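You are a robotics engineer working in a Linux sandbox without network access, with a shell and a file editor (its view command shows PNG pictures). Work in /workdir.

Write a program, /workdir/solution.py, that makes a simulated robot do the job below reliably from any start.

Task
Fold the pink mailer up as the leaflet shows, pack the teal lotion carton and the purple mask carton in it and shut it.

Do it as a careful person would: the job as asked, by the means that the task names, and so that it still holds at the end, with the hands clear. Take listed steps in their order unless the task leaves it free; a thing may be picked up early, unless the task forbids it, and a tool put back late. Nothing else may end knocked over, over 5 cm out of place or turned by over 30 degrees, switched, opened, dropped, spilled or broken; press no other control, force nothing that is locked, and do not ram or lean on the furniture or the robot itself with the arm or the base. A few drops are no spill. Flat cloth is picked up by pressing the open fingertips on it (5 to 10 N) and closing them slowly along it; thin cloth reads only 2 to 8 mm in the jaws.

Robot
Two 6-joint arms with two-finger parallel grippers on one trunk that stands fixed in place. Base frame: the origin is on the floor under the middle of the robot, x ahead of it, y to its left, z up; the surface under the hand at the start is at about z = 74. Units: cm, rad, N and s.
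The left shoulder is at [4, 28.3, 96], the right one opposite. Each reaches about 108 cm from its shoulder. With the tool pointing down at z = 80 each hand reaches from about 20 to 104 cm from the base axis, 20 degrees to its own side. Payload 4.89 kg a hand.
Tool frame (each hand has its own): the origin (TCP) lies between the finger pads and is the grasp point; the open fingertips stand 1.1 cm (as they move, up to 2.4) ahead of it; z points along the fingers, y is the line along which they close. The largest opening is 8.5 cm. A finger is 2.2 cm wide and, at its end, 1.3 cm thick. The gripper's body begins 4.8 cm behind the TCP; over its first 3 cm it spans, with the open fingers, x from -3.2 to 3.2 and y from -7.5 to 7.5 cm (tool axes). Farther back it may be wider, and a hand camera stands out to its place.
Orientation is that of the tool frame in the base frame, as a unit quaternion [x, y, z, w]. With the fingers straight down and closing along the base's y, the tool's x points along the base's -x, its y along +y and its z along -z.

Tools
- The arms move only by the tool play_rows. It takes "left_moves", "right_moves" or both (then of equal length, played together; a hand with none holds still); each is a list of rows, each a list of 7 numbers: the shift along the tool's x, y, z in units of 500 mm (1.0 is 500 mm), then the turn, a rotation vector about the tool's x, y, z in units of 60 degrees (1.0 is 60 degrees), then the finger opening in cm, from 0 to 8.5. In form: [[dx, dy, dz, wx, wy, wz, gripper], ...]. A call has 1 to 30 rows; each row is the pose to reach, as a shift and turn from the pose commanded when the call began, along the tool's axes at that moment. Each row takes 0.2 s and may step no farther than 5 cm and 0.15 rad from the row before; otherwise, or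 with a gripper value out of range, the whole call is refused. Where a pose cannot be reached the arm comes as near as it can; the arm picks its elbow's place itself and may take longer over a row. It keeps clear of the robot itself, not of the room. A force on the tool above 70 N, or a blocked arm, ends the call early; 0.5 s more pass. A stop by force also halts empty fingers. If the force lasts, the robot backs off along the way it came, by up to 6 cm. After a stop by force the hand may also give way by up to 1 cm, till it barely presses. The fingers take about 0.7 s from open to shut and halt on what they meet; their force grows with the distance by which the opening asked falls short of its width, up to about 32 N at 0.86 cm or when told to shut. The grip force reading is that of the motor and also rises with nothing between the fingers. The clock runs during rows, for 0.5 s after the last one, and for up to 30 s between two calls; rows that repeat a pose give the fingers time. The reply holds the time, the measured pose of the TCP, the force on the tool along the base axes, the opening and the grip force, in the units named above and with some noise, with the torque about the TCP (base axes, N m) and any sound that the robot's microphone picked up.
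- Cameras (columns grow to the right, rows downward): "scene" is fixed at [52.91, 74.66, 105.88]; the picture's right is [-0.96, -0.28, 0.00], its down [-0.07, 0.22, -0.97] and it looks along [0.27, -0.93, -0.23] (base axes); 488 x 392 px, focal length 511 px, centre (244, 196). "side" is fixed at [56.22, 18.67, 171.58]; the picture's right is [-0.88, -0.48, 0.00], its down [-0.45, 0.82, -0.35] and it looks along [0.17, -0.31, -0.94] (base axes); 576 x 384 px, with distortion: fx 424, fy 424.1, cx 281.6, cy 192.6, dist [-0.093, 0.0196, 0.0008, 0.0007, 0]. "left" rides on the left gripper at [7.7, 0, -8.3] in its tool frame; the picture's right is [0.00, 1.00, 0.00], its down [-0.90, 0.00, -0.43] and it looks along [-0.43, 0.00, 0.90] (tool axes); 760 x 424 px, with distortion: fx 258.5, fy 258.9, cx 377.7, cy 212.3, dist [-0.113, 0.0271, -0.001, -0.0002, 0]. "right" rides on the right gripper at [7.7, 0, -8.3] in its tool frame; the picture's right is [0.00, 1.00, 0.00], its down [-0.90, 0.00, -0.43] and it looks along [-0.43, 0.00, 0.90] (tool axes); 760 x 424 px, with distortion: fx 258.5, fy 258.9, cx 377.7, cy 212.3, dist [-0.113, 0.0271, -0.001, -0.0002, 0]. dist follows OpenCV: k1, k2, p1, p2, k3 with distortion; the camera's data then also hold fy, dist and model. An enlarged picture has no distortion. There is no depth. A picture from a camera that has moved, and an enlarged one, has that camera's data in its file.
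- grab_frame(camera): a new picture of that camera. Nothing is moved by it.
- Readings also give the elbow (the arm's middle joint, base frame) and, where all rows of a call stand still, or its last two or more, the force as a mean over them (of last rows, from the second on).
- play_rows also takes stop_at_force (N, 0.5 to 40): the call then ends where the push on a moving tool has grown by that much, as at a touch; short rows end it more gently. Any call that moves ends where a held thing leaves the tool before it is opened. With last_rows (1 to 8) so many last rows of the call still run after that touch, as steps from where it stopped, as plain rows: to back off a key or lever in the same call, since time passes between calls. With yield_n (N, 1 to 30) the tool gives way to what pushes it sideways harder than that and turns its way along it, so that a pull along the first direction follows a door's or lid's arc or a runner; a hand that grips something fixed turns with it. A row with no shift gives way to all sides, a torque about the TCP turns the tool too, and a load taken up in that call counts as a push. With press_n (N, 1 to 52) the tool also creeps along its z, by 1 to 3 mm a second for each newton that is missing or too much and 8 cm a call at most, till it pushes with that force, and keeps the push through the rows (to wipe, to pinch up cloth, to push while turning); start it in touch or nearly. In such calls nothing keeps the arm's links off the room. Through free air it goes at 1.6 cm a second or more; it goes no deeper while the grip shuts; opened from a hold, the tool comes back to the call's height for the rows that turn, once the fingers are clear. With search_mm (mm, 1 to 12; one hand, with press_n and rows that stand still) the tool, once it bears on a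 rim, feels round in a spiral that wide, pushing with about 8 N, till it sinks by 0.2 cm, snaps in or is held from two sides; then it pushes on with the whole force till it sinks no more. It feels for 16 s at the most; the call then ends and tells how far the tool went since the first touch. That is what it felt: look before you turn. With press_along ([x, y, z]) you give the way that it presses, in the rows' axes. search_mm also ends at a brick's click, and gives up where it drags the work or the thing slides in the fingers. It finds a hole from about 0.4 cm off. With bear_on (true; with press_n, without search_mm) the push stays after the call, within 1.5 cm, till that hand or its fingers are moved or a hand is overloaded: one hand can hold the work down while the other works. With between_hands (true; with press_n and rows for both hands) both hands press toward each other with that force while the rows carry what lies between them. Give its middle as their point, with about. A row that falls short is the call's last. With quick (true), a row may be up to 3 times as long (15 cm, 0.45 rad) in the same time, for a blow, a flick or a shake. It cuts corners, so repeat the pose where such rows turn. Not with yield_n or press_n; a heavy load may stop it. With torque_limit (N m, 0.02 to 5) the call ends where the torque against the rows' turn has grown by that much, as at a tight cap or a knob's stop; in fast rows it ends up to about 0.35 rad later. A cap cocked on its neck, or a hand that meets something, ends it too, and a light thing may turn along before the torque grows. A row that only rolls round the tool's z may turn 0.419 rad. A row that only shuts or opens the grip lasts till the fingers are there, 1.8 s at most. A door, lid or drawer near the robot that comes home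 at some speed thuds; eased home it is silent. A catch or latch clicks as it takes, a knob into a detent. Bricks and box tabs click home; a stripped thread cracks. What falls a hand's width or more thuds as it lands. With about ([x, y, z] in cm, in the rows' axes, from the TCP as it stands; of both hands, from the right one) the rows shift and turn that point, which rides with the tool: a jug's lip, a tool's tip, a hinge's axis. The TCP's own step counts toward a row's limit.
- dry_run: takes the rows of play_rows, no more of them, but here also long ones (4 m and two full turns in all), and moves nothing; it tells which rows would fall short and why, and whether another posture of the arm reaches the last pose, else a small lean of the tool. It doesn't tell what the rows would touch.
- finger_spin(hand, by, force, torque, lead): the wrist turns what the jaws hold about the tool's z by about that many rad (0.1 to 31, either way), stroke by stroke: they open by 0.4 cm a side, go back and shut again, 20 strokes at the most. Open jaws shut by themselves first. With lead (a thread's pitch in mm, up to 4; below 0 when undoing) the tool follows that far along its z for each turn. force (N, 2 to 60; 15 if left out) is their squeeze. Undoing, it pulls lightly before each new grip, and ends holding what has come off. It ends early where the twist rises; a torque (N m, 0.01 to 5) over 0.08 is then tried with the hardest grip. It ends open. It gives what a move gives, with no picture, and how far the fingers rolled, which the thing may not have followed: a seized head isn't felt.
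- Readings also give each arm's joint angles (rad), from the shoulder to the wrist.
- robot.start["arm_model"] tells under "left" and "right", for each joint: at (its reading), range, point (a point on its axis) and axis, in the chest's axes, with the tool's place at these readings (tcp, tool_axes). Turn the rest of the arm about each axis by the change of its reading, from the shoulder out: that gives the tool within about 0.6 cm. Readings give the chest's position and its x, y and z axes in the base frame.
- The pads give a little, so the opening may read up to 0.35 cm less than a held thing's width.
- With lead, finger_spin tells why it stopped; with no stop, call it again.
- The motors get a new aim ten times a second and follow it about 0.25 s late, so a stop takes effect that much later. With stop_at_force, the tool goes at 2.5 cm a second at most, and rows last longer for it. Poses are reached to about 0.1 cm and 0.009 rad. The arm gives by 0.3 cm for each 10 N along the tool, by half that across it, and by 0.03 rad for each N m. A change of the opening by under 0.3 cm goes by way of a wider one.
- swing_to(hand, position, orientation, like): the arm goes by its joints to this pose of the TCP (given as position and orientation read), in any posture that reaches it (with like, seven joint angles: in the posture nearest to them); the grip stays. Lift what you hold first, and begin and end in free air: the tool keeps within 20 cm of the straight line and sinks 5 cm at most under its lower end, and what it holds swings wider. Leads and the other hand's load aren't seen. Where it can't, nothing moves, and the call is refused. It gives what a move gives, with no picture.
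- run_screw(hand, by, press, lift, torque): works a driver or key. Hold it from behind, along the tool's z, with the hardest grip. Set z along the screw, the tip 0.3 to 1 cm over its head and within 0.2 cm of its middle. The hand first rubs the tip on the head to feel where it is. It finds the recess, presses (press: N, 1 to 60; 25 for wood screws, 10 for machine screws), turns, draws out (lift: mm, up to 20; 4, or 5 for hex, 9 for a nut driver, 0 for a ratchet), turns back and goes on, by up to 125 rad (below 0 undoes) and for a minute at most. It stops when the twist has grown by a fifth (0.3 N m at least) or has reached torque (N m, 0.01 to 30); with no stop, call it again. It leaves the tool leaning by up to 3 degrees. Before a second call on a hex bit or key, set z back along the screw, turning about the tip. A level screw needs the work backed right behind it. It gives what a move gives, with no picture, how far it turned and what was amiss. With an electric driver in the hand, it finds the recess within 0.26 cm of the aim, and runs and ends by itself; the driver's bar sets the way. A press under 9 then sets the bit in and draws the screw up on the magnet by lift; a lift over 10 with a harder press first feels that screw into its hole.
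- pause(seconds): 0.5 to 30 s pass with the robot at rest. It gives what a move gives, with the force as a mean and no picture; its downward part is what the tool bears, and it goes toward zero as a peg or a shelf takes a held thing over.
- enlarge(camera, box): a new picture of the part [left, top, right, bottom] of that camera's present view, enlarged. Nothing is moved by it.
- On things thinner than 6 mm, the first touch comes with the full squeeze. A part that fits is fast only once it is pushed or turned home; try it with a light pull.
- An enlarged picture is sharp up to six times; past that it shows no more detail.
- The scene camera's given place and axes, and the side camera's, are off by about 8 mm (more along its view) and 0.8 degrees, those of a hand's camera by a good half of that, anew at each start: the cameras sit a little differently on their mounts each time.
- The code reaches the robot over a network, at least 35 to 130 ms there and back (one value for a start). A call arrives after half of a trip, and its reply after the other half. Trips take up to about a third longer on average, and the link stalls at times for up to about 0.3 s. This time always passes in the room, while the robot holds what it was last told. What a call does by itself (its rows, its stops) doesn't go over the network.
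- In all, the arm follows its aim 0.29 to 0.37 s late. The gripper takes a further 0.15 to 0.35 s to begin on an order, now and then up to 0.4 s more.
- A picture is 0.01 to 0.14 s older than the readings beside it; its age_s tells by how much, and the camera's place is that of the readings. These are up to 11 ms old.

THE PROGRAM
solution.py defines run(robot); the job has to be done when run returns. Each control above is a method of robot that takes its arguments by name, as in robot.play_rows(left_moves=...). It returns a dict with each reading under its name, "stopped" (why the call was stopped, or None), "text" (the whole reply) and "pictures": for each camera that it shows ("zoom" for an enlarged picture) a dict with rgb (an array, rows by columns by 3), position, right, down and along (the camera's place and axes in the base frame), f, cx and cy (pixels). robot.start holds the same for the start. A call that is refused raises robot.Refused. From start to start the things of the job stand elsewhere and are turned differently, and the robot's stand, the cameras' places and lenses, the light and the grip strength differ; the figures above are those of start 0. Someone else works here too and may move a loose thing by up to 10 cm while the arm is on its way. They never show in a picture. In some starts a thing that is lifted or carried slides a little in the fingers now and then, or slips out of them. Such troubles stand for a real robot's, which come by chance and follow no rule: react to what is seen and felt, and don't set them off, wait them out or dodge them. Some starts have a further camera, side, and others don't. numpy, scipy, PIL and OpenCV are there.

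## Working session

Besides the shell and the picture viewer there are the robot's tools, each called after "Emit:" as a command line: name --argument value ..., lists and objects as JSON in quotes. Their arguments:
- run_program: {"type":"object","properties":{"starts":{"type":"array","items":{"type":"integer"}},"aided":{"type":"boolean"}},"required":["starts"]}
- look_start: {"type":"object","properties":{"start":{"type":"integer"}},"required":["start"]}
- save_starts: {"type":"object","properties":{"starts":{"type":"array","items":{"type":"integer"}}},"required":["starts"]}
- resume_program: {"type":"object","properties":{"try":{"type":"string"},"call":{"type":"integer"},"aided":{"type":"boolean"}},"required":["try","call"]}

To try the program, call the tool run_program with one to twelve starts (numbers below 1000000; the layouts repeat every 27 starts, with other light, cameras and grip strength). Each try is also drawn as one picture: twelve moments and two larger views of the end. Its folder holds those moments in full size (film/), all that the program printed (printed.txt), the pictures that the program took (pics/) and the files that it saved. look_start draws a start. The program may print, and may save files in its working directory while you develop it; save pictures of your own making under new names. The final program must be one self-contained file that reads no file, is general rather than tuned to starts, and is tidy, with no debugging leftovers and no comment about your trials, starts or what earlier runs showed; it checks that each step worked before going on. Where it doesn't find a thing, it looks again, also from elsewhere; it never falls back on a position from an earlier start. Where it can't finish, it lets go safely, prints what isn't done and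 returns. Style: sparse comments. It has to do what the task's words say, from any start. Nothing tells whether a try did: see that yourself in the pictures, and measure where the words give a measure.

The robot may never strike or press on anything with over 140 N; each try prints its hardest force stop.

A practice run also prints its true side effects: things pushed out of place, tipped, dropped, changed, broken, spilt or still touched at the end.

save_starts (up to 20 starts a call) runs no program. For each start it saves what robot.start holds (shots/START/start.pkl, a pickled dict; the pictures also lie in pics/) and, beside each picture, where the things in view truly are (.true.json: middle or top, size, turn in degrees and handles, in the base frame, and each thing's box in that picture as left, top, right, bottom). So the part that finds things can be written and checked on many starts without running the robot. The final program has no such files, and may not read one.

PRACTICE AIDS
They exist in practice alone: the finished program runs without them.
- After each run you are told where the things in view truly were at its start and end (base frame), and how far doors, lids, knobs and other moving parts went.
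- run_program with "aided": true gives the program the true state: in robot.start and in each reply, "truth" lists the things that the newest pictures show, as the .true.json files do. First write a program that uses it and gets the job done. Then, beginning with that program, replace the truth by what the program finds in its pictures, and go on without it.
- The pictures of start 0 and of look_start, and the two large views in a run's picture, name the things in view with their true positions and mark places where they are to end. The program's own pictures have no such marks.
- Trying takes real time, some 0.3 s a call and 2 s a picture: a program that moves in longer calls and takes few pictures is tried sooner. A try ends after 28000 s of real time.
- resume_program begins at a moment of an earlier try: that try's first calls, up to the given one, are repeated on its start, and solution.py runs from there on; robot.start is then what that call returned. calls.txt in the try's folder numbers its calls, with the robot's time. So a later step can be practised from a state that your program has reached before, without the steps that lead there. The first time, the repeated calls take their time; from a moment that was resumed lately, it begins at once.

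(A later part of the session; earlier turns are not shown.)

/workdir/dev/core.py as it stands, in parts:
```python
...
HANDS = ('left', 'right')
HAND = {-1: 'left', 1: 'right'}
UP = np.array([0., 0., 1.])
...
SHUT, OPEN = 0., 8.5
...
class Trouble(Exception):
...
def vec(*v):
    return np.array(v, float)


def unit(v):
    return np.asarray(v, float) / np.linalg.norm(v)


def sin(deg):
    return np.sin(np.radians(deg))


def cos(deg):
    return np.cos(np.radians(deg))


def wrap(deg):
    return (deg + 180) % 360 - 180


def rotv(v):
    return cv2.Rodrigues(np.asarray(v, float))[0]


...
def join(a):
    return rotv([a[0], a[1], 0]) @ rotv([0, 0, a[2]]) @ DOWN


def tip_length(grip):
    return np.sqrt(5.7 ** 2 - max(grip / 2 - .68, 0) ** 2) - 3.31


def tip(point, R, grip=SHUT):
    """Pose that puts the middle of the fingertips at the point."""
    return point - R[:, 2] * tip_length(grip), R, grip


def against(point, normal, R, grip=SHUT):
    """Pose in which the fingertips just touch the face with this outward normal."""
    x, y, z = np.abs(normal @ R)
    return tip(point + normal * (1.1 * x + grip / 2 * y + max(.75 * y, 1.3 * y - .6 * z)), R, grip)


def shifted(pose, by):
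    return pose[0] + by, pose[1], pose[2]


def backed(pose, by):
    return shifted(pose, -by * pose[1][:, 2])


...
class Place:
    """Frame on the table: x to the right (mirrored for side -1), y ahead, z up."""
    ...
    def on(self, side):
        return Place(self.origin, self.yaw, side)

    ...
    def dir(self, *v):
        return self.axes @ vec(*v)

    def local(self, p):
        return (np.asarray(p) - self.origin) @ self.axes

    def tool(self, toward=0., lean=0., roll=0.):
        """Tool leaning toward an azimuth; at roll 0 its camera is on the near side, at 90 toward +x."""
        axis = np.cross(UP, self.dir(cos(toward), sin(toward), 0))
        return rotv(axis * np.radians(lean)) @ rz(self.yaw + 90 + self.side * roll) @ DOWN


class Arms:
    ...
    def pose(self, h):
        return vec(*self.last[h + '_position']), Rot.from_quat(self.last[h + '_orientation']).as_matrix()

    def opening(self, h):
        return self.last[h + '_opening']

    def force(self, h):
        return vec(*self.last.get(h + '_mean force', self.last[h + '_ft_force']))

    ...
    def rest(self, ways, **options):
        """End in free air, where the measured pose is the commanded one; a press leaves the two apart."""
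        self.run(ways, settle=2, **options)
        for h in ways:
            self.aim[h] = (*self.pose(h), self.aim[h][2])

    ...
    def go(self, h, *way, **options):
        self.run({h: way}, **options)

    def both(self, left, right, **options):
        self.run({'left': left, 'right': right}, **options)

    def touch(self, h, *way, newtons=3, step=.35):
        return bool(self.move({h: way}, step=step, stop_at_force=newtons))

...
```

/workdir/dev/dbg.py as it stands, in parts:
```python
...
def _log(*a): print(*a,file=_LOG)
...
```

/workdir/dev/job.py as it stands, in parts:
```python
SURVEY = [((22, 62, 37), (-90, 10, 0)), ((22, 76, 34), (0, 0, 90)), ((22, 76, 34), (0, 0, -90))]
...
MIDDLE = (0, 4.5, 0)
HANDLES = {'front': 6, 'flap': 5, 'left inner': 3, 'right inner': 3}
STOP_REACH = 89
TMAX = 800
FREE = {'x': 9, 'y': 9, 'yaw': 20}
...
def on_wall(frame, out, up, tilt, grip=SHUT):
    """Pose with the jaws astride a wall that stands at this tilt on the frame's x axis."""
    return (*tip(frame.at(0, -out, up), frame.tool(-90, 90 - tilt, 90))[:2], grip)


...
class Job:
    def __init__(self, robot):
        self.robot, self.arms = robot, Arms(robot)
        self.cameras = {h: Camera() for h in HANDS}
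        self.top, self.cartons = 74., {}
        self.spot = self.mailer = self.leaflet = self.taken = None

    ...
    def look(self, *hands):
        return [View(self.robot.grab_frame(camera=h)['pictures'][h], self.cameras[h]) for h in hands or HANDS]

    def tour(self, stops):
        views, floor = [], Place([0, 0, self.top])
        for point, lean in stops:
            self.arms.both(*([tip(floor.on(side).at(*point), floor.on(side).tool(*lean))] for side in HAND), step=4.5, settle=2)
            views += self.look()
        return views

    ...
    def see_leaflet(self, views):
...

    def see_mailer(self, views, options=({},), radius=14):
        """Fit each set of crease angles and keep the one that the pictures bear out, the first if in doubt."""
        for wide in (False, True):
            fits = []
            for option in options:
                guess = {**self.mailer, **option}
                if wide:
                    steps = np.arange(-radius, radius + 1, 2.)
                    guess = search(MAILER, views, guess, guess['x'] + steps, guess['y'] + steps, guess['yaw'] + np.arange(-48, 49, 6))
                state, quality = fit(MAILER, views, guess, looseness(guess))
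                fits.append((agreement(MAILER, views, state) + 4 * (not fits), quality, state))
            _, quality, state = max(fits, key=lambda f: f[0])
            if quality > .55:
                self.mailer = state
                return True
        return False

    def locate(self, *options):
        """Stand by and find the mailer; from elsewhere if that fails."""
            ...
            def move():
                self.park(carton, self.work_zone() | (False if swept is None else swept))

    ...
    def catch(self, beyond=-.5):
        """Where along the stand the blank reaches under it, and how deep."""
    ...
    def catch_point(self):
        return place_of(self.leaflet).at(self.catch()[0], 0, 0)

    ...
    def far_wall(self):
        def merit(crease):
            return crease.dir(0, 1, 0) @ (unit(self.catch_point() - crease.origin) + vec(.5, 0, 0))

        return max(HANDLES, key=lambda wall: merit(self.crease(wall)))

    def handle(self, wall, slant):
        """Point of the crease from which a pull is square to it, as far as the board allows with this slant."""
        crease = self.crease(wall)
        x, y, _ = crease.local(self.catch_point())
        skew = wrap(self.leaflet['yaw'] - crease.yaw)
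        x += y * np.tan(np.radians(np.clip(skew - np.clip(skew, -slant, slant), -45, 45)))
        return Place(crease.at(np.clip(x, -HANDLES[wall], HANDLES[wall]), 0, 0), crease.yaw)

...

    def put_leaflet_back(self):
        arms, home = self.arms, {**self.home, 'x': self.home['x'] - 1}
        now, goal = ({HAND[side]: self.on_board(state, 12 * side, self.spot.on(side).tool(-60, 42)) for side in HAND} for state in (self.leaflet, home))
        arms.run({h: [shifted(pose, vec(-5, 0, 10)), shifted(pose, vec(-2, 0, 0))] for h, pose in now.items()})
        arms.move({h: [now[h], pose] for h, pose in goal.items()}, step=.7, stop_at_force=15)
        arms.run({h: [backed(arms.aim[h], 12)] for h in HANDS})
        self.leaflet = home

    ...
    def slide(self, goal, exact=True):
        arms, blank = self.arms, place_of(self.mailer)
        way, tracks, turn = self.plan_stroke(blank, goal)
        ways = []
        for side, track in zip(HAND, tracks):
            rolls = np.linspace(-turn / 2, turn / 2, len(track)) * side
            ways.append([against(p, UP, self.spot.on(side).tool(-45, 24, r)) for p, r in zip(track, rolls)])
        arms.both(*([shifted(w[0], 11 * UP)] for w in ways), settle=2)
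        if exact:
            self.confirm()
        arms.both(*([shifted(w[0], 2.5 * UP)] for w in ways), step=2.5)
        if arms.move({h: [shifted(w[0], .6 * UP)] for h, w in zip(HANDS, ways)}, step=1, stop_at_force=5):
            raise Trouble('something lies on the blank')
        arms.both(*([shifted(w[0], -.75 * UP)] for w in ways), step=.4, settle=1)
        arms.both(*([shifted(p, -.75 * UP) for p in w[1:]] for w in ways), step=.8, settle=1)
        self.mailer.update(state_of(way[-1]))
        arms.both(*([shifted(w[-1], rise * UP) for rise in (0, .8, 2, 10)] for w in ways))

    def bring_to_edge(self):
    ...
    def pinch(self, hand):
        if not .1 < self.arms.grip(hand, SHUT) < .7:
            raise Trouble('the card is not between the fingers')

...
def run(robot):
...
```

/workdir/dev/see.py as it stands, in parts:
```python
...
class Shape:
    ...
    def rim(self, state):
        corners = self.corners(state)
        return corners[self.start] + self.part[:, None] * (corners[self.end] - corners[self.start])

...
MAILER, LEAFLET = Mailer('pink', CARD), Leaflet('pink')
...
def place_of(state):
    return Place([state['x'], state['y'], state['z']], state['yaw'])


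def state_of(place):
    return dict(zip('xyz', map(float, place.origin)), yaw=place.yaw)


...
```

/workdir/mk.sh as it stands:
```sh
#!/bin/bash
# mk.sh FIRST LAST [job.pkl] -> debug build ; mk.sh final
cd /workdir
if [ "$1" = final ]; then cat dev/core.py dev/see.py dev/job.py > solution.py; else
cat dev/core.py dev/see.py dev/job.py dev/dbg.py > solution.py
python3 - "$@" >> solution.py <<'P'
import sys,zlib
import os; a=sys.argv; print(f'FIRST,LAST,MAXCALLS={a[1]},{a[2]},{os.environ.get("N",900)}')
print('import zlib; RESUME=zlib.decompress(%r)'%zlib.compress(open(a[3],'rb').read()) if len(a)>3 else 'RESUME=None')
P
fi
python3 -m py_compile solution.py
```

View /workdir/m.png

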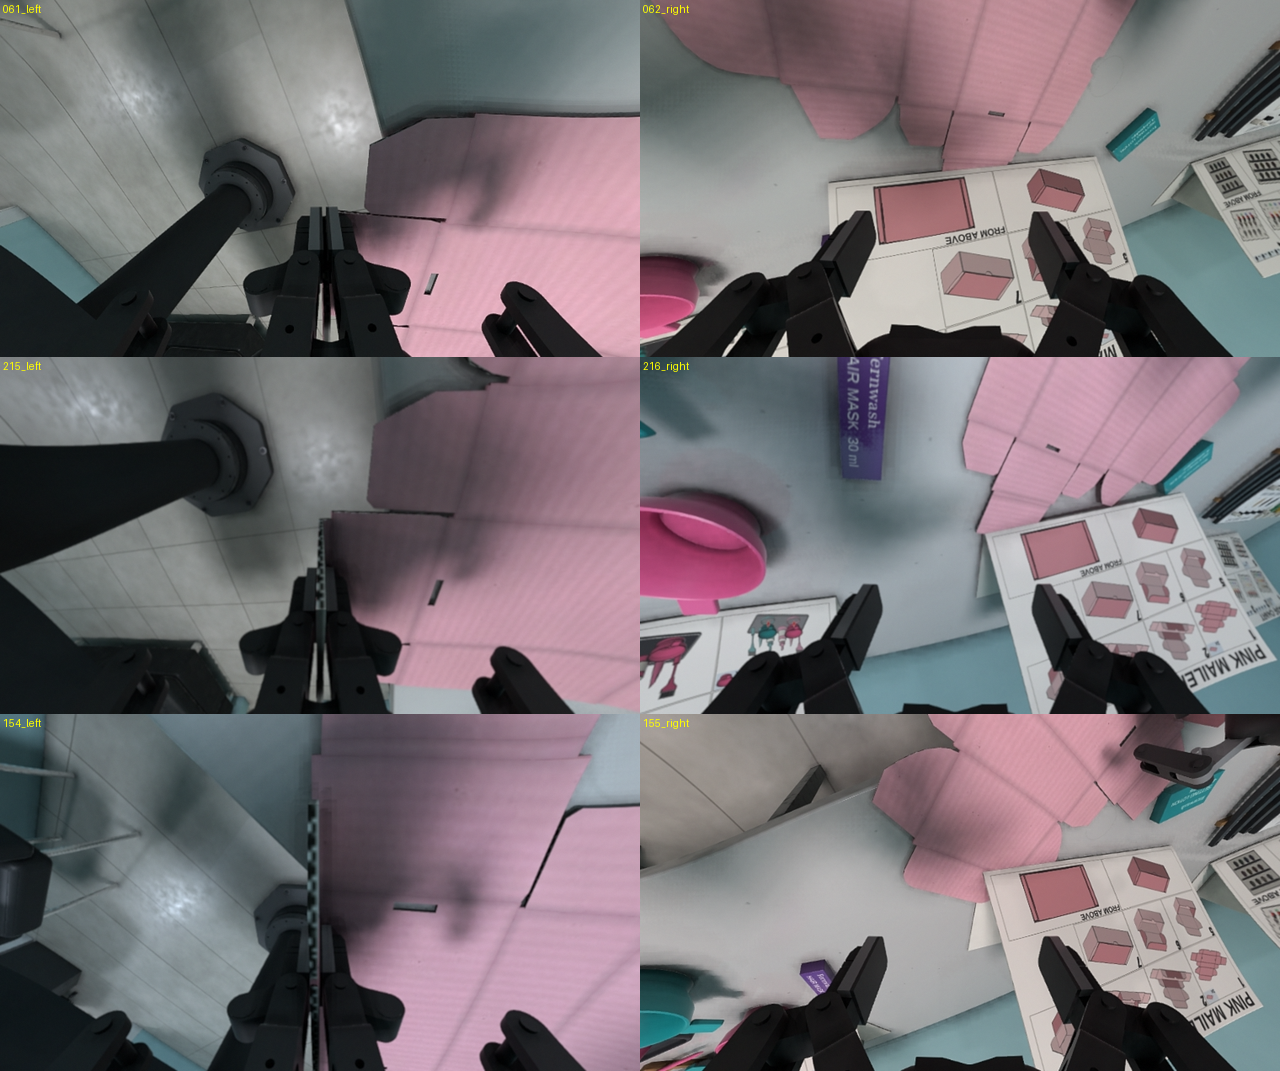

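```bash
cd /workdir; cp dev/job.py dev/job_v58.py
python3 - <<'P'
import re
s=open('dev/job.py').read()
a=s.index("    def handle(self, wall, slant):"); b=s.index("    def put_leaflet_back(self):")
new='''    def skew(self, wall):
        return wrap(self.crease(wall).yaw - self.leaflet['yaw'])

    def handle(self, wall):
        """Point of the crease from which a pull also turns the blank square to the stand."""
        crease = self.crease(wall)
        return Place(crease.at(np.sign(self.skew(wall)) * HANDLES[wall], 0, 0), crease.yaw)

    def see_both(self):
        self.locate()
        return self.see_leaflet(self.views) or self.see_leaflet(self.tour(SURVEY[:1]))

    def draw_out(self, wall):
        """Slide the blank, and the stand with it, until the wall overhangs the table."""
        for extra in range(2, 8):
            handle, blank = self.handle(wall), place_of(self.mailer)
            draw = handle.at(0, -2.4, 0)[0] + abs(handle.dir(1.1, 0, 0)[0]) + .5 - self.edge
            _log('  NOTE draw', wall, round(draw, 1))
            if draw < 0:
                return
            self.slide(Place(blank.origin - vec(1.05 * draw + extra, 0, 0), blank.yaw), exact=False)
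            self.leaflet['x'] += (self.mailer['x'] - blank.origin[0]) / 2
            if not self.see_both():
                raise Trouble('the leaflet is not seen')
            if not self.catch():
                return
        raise Trouble('the blank does not slide')

    def take_wall(self, wall, side):
        """Bend the overhanging wall upright and seat the fingertips in its crease, where it cannot pull out."""
        arms, hand = self.arms, HAND[side]
        frame, then, origin = self.handle(wall).on(side), arms.last['time'], self.crease(wall).origin
        arms.go(hand, shifted(on_wall(frame, 3, .2, 50, OPEN), 9 * UP), settle=1)
        self.see_mailer(self.look())
        moved = self.crease(wall).origin - origin
        if np.linalg.norm(moved) > 5:
            raise Trouble('the mailer has moved')
        moved *= 1 + 4.5 / (arms.last['time'] - then + 1)
        frame = Place(frame.origin + moved, self.crease(wall).yaw, side)
        _log('  NOTE lead', moved.round(1))
        out = max(.4, (frame.origin[0] + abs(frame.dir(1.1, 0, 0)[0]) + .4 - self.edge) / frame.dir(0, 1, 0)[0] - 3)
        arms.go(hand, on_wall(frame, 3, .2, 50, OPEN))
        arms.go(hand, on_wall(frame, out, .2, 50, OPEN), on_wall(frame, .6, 1.5, 50, 7.5), on_wall(frame, 1.4, 2, 50), step=.7, settle=2)
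        arms.grip(hand, SHUT)
        seat = Place(np.maximum(frame.origin, [self.edge + 2.5, -99, 0]), frame.yaw, side)
        arms.go(hand, on_wall(frame, 0, 3.4, 90), on_wall(seat, 0, 3.4, 90), step=1, turn=.1)
        self.pinch(hand)
        arms.go(hand, on_wall(seat, 0, 3.4, 90, .9), on_wall(seat, 0, 3.4, 90, .9), on_wall(seat, 0, -.15, 90, .9), step=.5, settle=2)
        self.pinch(hand)
        arms.go(hand, on_wall(seat, 0, .3, 100), turn=.1)
        self.mailer[wall] = 100
        self.move_along(seat.origin - self.handle(wall).origin)

    def move_along(self, shift):
        for state in (self.mailer, self.leaflet):
            state.update(x=state['x'] + shift[0], y=state['y'] + shift[1])

    def regrip(self, frame):
        arms, hand = self.arms, HAND[frame.side]
        across = frame.local(arms.fingertips(hand))[0]
        wide = on_wall(frame, .7, .6, 85, 8)
        arms.go(hand, shifted(wide, frame.dir(across, 0, 0)), settle=3)
        arms.go(hand, wide, on_wall(frame, 0, .2, 90), step=1.5, settle=1)
        self.pinch(hand)
        arms.go(hand, on_wall(frame, 0, .3, 100), turn=.1)

    def on_board(self, leaflet, along, R, grip=SHUT, height=2.):
        """Pose with the fingertips against the foot of the leaflet's board."""
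        board, slope = place_of(leaflet), LEAFLET.slope
        point = board.at(along, height * cos(slope), .4 + height * sin(slope))
        return against(point, board.dir(0, -sin(slope), cos(slope)), R, grip)

    def set_stop(self, wall, side):
        """Both open fingertips stand against the board, so far beside the catch that the pull has a lever."""
        arms, hand, skew = self.arms, HAND[side], self.skew(wall)
        x, y, _ = place_of(self.leaflet).local(arms.fingertips(HAND[-side]))
        slant = np.clip(np.sign(skew) * 20 - skew, -18, 18)
        along = np.clip(x - y * np.tan(np.radians(slant)) + 3.5 * np.sign(skew), -15.5, 15.5)
        shift = vec(STOP_REACH - place_of(self.leaflet).at(along, 0, 0)[0], 0, 0)
        arms.shift(HAND[-side], shift, step=1.5)
        self.move_along(shift)
        board = place_of(self.leaflet)
        normal = board.dir(0, -sin(LEAFLET.slope), cos(LEAFLET.slope))
        stop = self.on_board(self.leaflet, along, rotv(normal * np.radians(-22 * side)) @ board.tool(-90, 6), OPEN, 3)
        arms.go(hand, shifted(stop, board.dir(0, -2.5, 3)), shifted(stop, board.dir(0, -2, 0)))
        arms.touch(hand, shifted(stop, board.dir(0, 2, 0)), newtons=6, step=.5)
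        way = unit((arms.fingertips(HAND[-side]) - board.at(along - 3.5 * np.sign(skew), 0, 0)) * [1, 1, 0])
        _log('  NOTE stop', round(along, 1), 'lever', round(np.cross(way, self.catch_point() - arms.fingertips(HAND[-side]))[2], 1))
        return way

    def strain(self, hand, way):
        """Pull as hard as the jaws hold, for as long as the card gives."""
        arms = self.arms
        start, until, newtons, gone = arms.aim[hand], arms.last['time'] + 60, 20, 0
        along = [float(v) for v in way @ start[1]]
        t0, out = arms.last['time'], []
        while arms.last['time'] < until:
            stopped = arms.move({hand: [arms.aim[hand]]}, settle=7 if newtons < self.strength else 24, press_n=newtons, press_along=along, bear_on=True)
            before, gone = gone, (arms.pose(hand)[0] - start[0]) @ way
            oth = HAND[1 if hand == 'left' else -1]
            out.append(f"t{arms.last['time'] - t0:.0f} {gone:.2f} A{-arms.force(hand) @ way:.0f},{arms.force(hand) @ start[1][:, 0]:.0f} g{arms.opening(hand):.2f} M{arms.last[hand + '_moment'][2]:.1f} B{arms.force(oth)[2]:.0f}")
            if arms.opening(hand) > .8:
                self.strength = max(min(newtons, self.strength) - 5, 30)
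            if stopped or not .1 < arms.opening(hand) < 1.2 or gone > 7 or abs(gone - before) < .06 or abs(arms.last[hand + '_moment'][2]) > .7:
                break
            newtons = min(newtons + (12 if newtons < 30 else 6), self.strength)
        _log('  TIP', ' | '.join(out), stopped or '')

    def watch(self, side):
        """Ease off and look at blank and stand while this side's hand holds the wall."""
        arms, hand, other = self.arms, HAND[side], HAND[-side]
        board = place_of(self.leaflet).on(-side)
        high = tip(board.at(10 - side * self.catch()[0], -13, 18), board.tool(-45, 25), OPEN)
        way = [backed(arms.aim[other], 4), high] if arms.opening(other) > 6 else [high]
        arms.rest({hand: [shifted(arms.aim[hand], .3 * board.dir(0, 1, 0))], other: way})
        views = self.look(other)
        if not (self.see_mailer(views, good=.4) and self.see_leaflet(views)):
            raise Trouble('the blank and the stand are not both seen')

    def pull_free(self):
        """One hand holds the blank by the wall opposite the catch and pulls; the other keeps the stand from following."""
        arms, wall = self.arms, self.far_wall()
        self.draw_out(wall)
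        if not self.catch():
            return
        side = 1 if self.crease(wall).dir(0, 1, 0)[1] > 0 else -1
        hand = HAND[side]
        self.take_wall(wall, side)
        for _ in range(30):
            self.watch(side)
            at = self.crease(wall).local(arms.fingertips(hand))
            _log('  NOTE held', hand, 't', round(arms.last['time']), at.round(1), 'skew', round(self.skew(wall)), self.catch() and self.crease(wall).local(self.catch_point()).round(1))
            if not self.catch() or arms.last['time'] > TMAX:
                break
            handle = self.handle(wall).on(side)
            if abs(handle.local(arms.fingertips(hand))[0]) > 2.2:
                self.regrip(handle)
            self.strain(hand, self.set_stop(wall, -side))
        x, y, _ = place_of(self.leaflet).local(MAILER.rim(self.mailer)).T
        gap = max(-y[np.abs(x) < LEAFLET.width / 2 + 2].max(initial=-20) - 1.5, 0)
        shift = vec(np.clip(self.edge + 4 - arms.aim[hand][0][0], 0, gap), 0, 0)
        arms.shift(hand, shift, step=1.5)
        self.mailer.update({wall: 55, 'x': self.mailer['x'] + shift[0]})
        arms.grip(hand, 8)
        arms.shift(hand, 12 * UP)

'''
s=s[:a]+new+s[b:]
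s=s.replace("HANDLES = {'front': 6, 'flap': 5, 'left inner': 3, 'right inner': 3}","HANDLES = {'front': 4.5, 'flap': 3, 'left inner': .5, 'right inner': .5}").replace("TMAX = 800","TMAX = 330").replace("STOP_REACH = 89","STOP_REACH = 87")
s=s.replace("self.top, self.cartons = 74., {}","self.top, self.cartons, self.strength = 74., {}, 50")
s=s.replace("def see_mailer(self, views, options=({},), radius=14):","def see_mailer(self, views, options=({},), radius=14, good=.55):").replace("if quality > .55:\n                self.mailer = state","if quality > good:\n                self.mailer = state")
s=s.replace("""        arms.both(*([shifted(w[0], -.75 * UP)] for w in ways), step=.4, settle=1)
        arms.both(*([shifted(p, -.75 * UP) for p in w[1:]] for w in ways), step=.8, settle=1)
        self.mailer.update(state_of(way[-1]))
        arms.both(*([shifted(w[-1], rise * UP) for rise in (0, .8, 2, 10)] for w in ways))
""","""        if not (arms.move({h: [shifted(w[0], -.75 * UP)] for h, w in zip(HANDS, ways)}, step=.4, settle=1)
                or arms.move({h: [shifted(p, -.75 * UP) for p in w[1:]] for h, w in zip(HANDS, ways)}, step=.8, settle=1)):
            self.mailer.update(state_of(way[-1]))
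        arms.run({h: [shifted(arms.aim[h], rise * UP) for rise in (.75, 1.5, 2.8, 11)] for h in HANDS})
""")
open('dev/job.py','w').write(s)
c=open('dev/core.py').read()
c=c.replace("    def force(self, h):","""    def fingertips(self, h):
        p, R, grip = self.aim[h]
        return p + R[:, 2] * tip_length(grip)

    def force(self, h):""")
open('dev/core.py','w').write(c)
P
N=400 ./mk.sh 0 1
```

```text
(no output)
```

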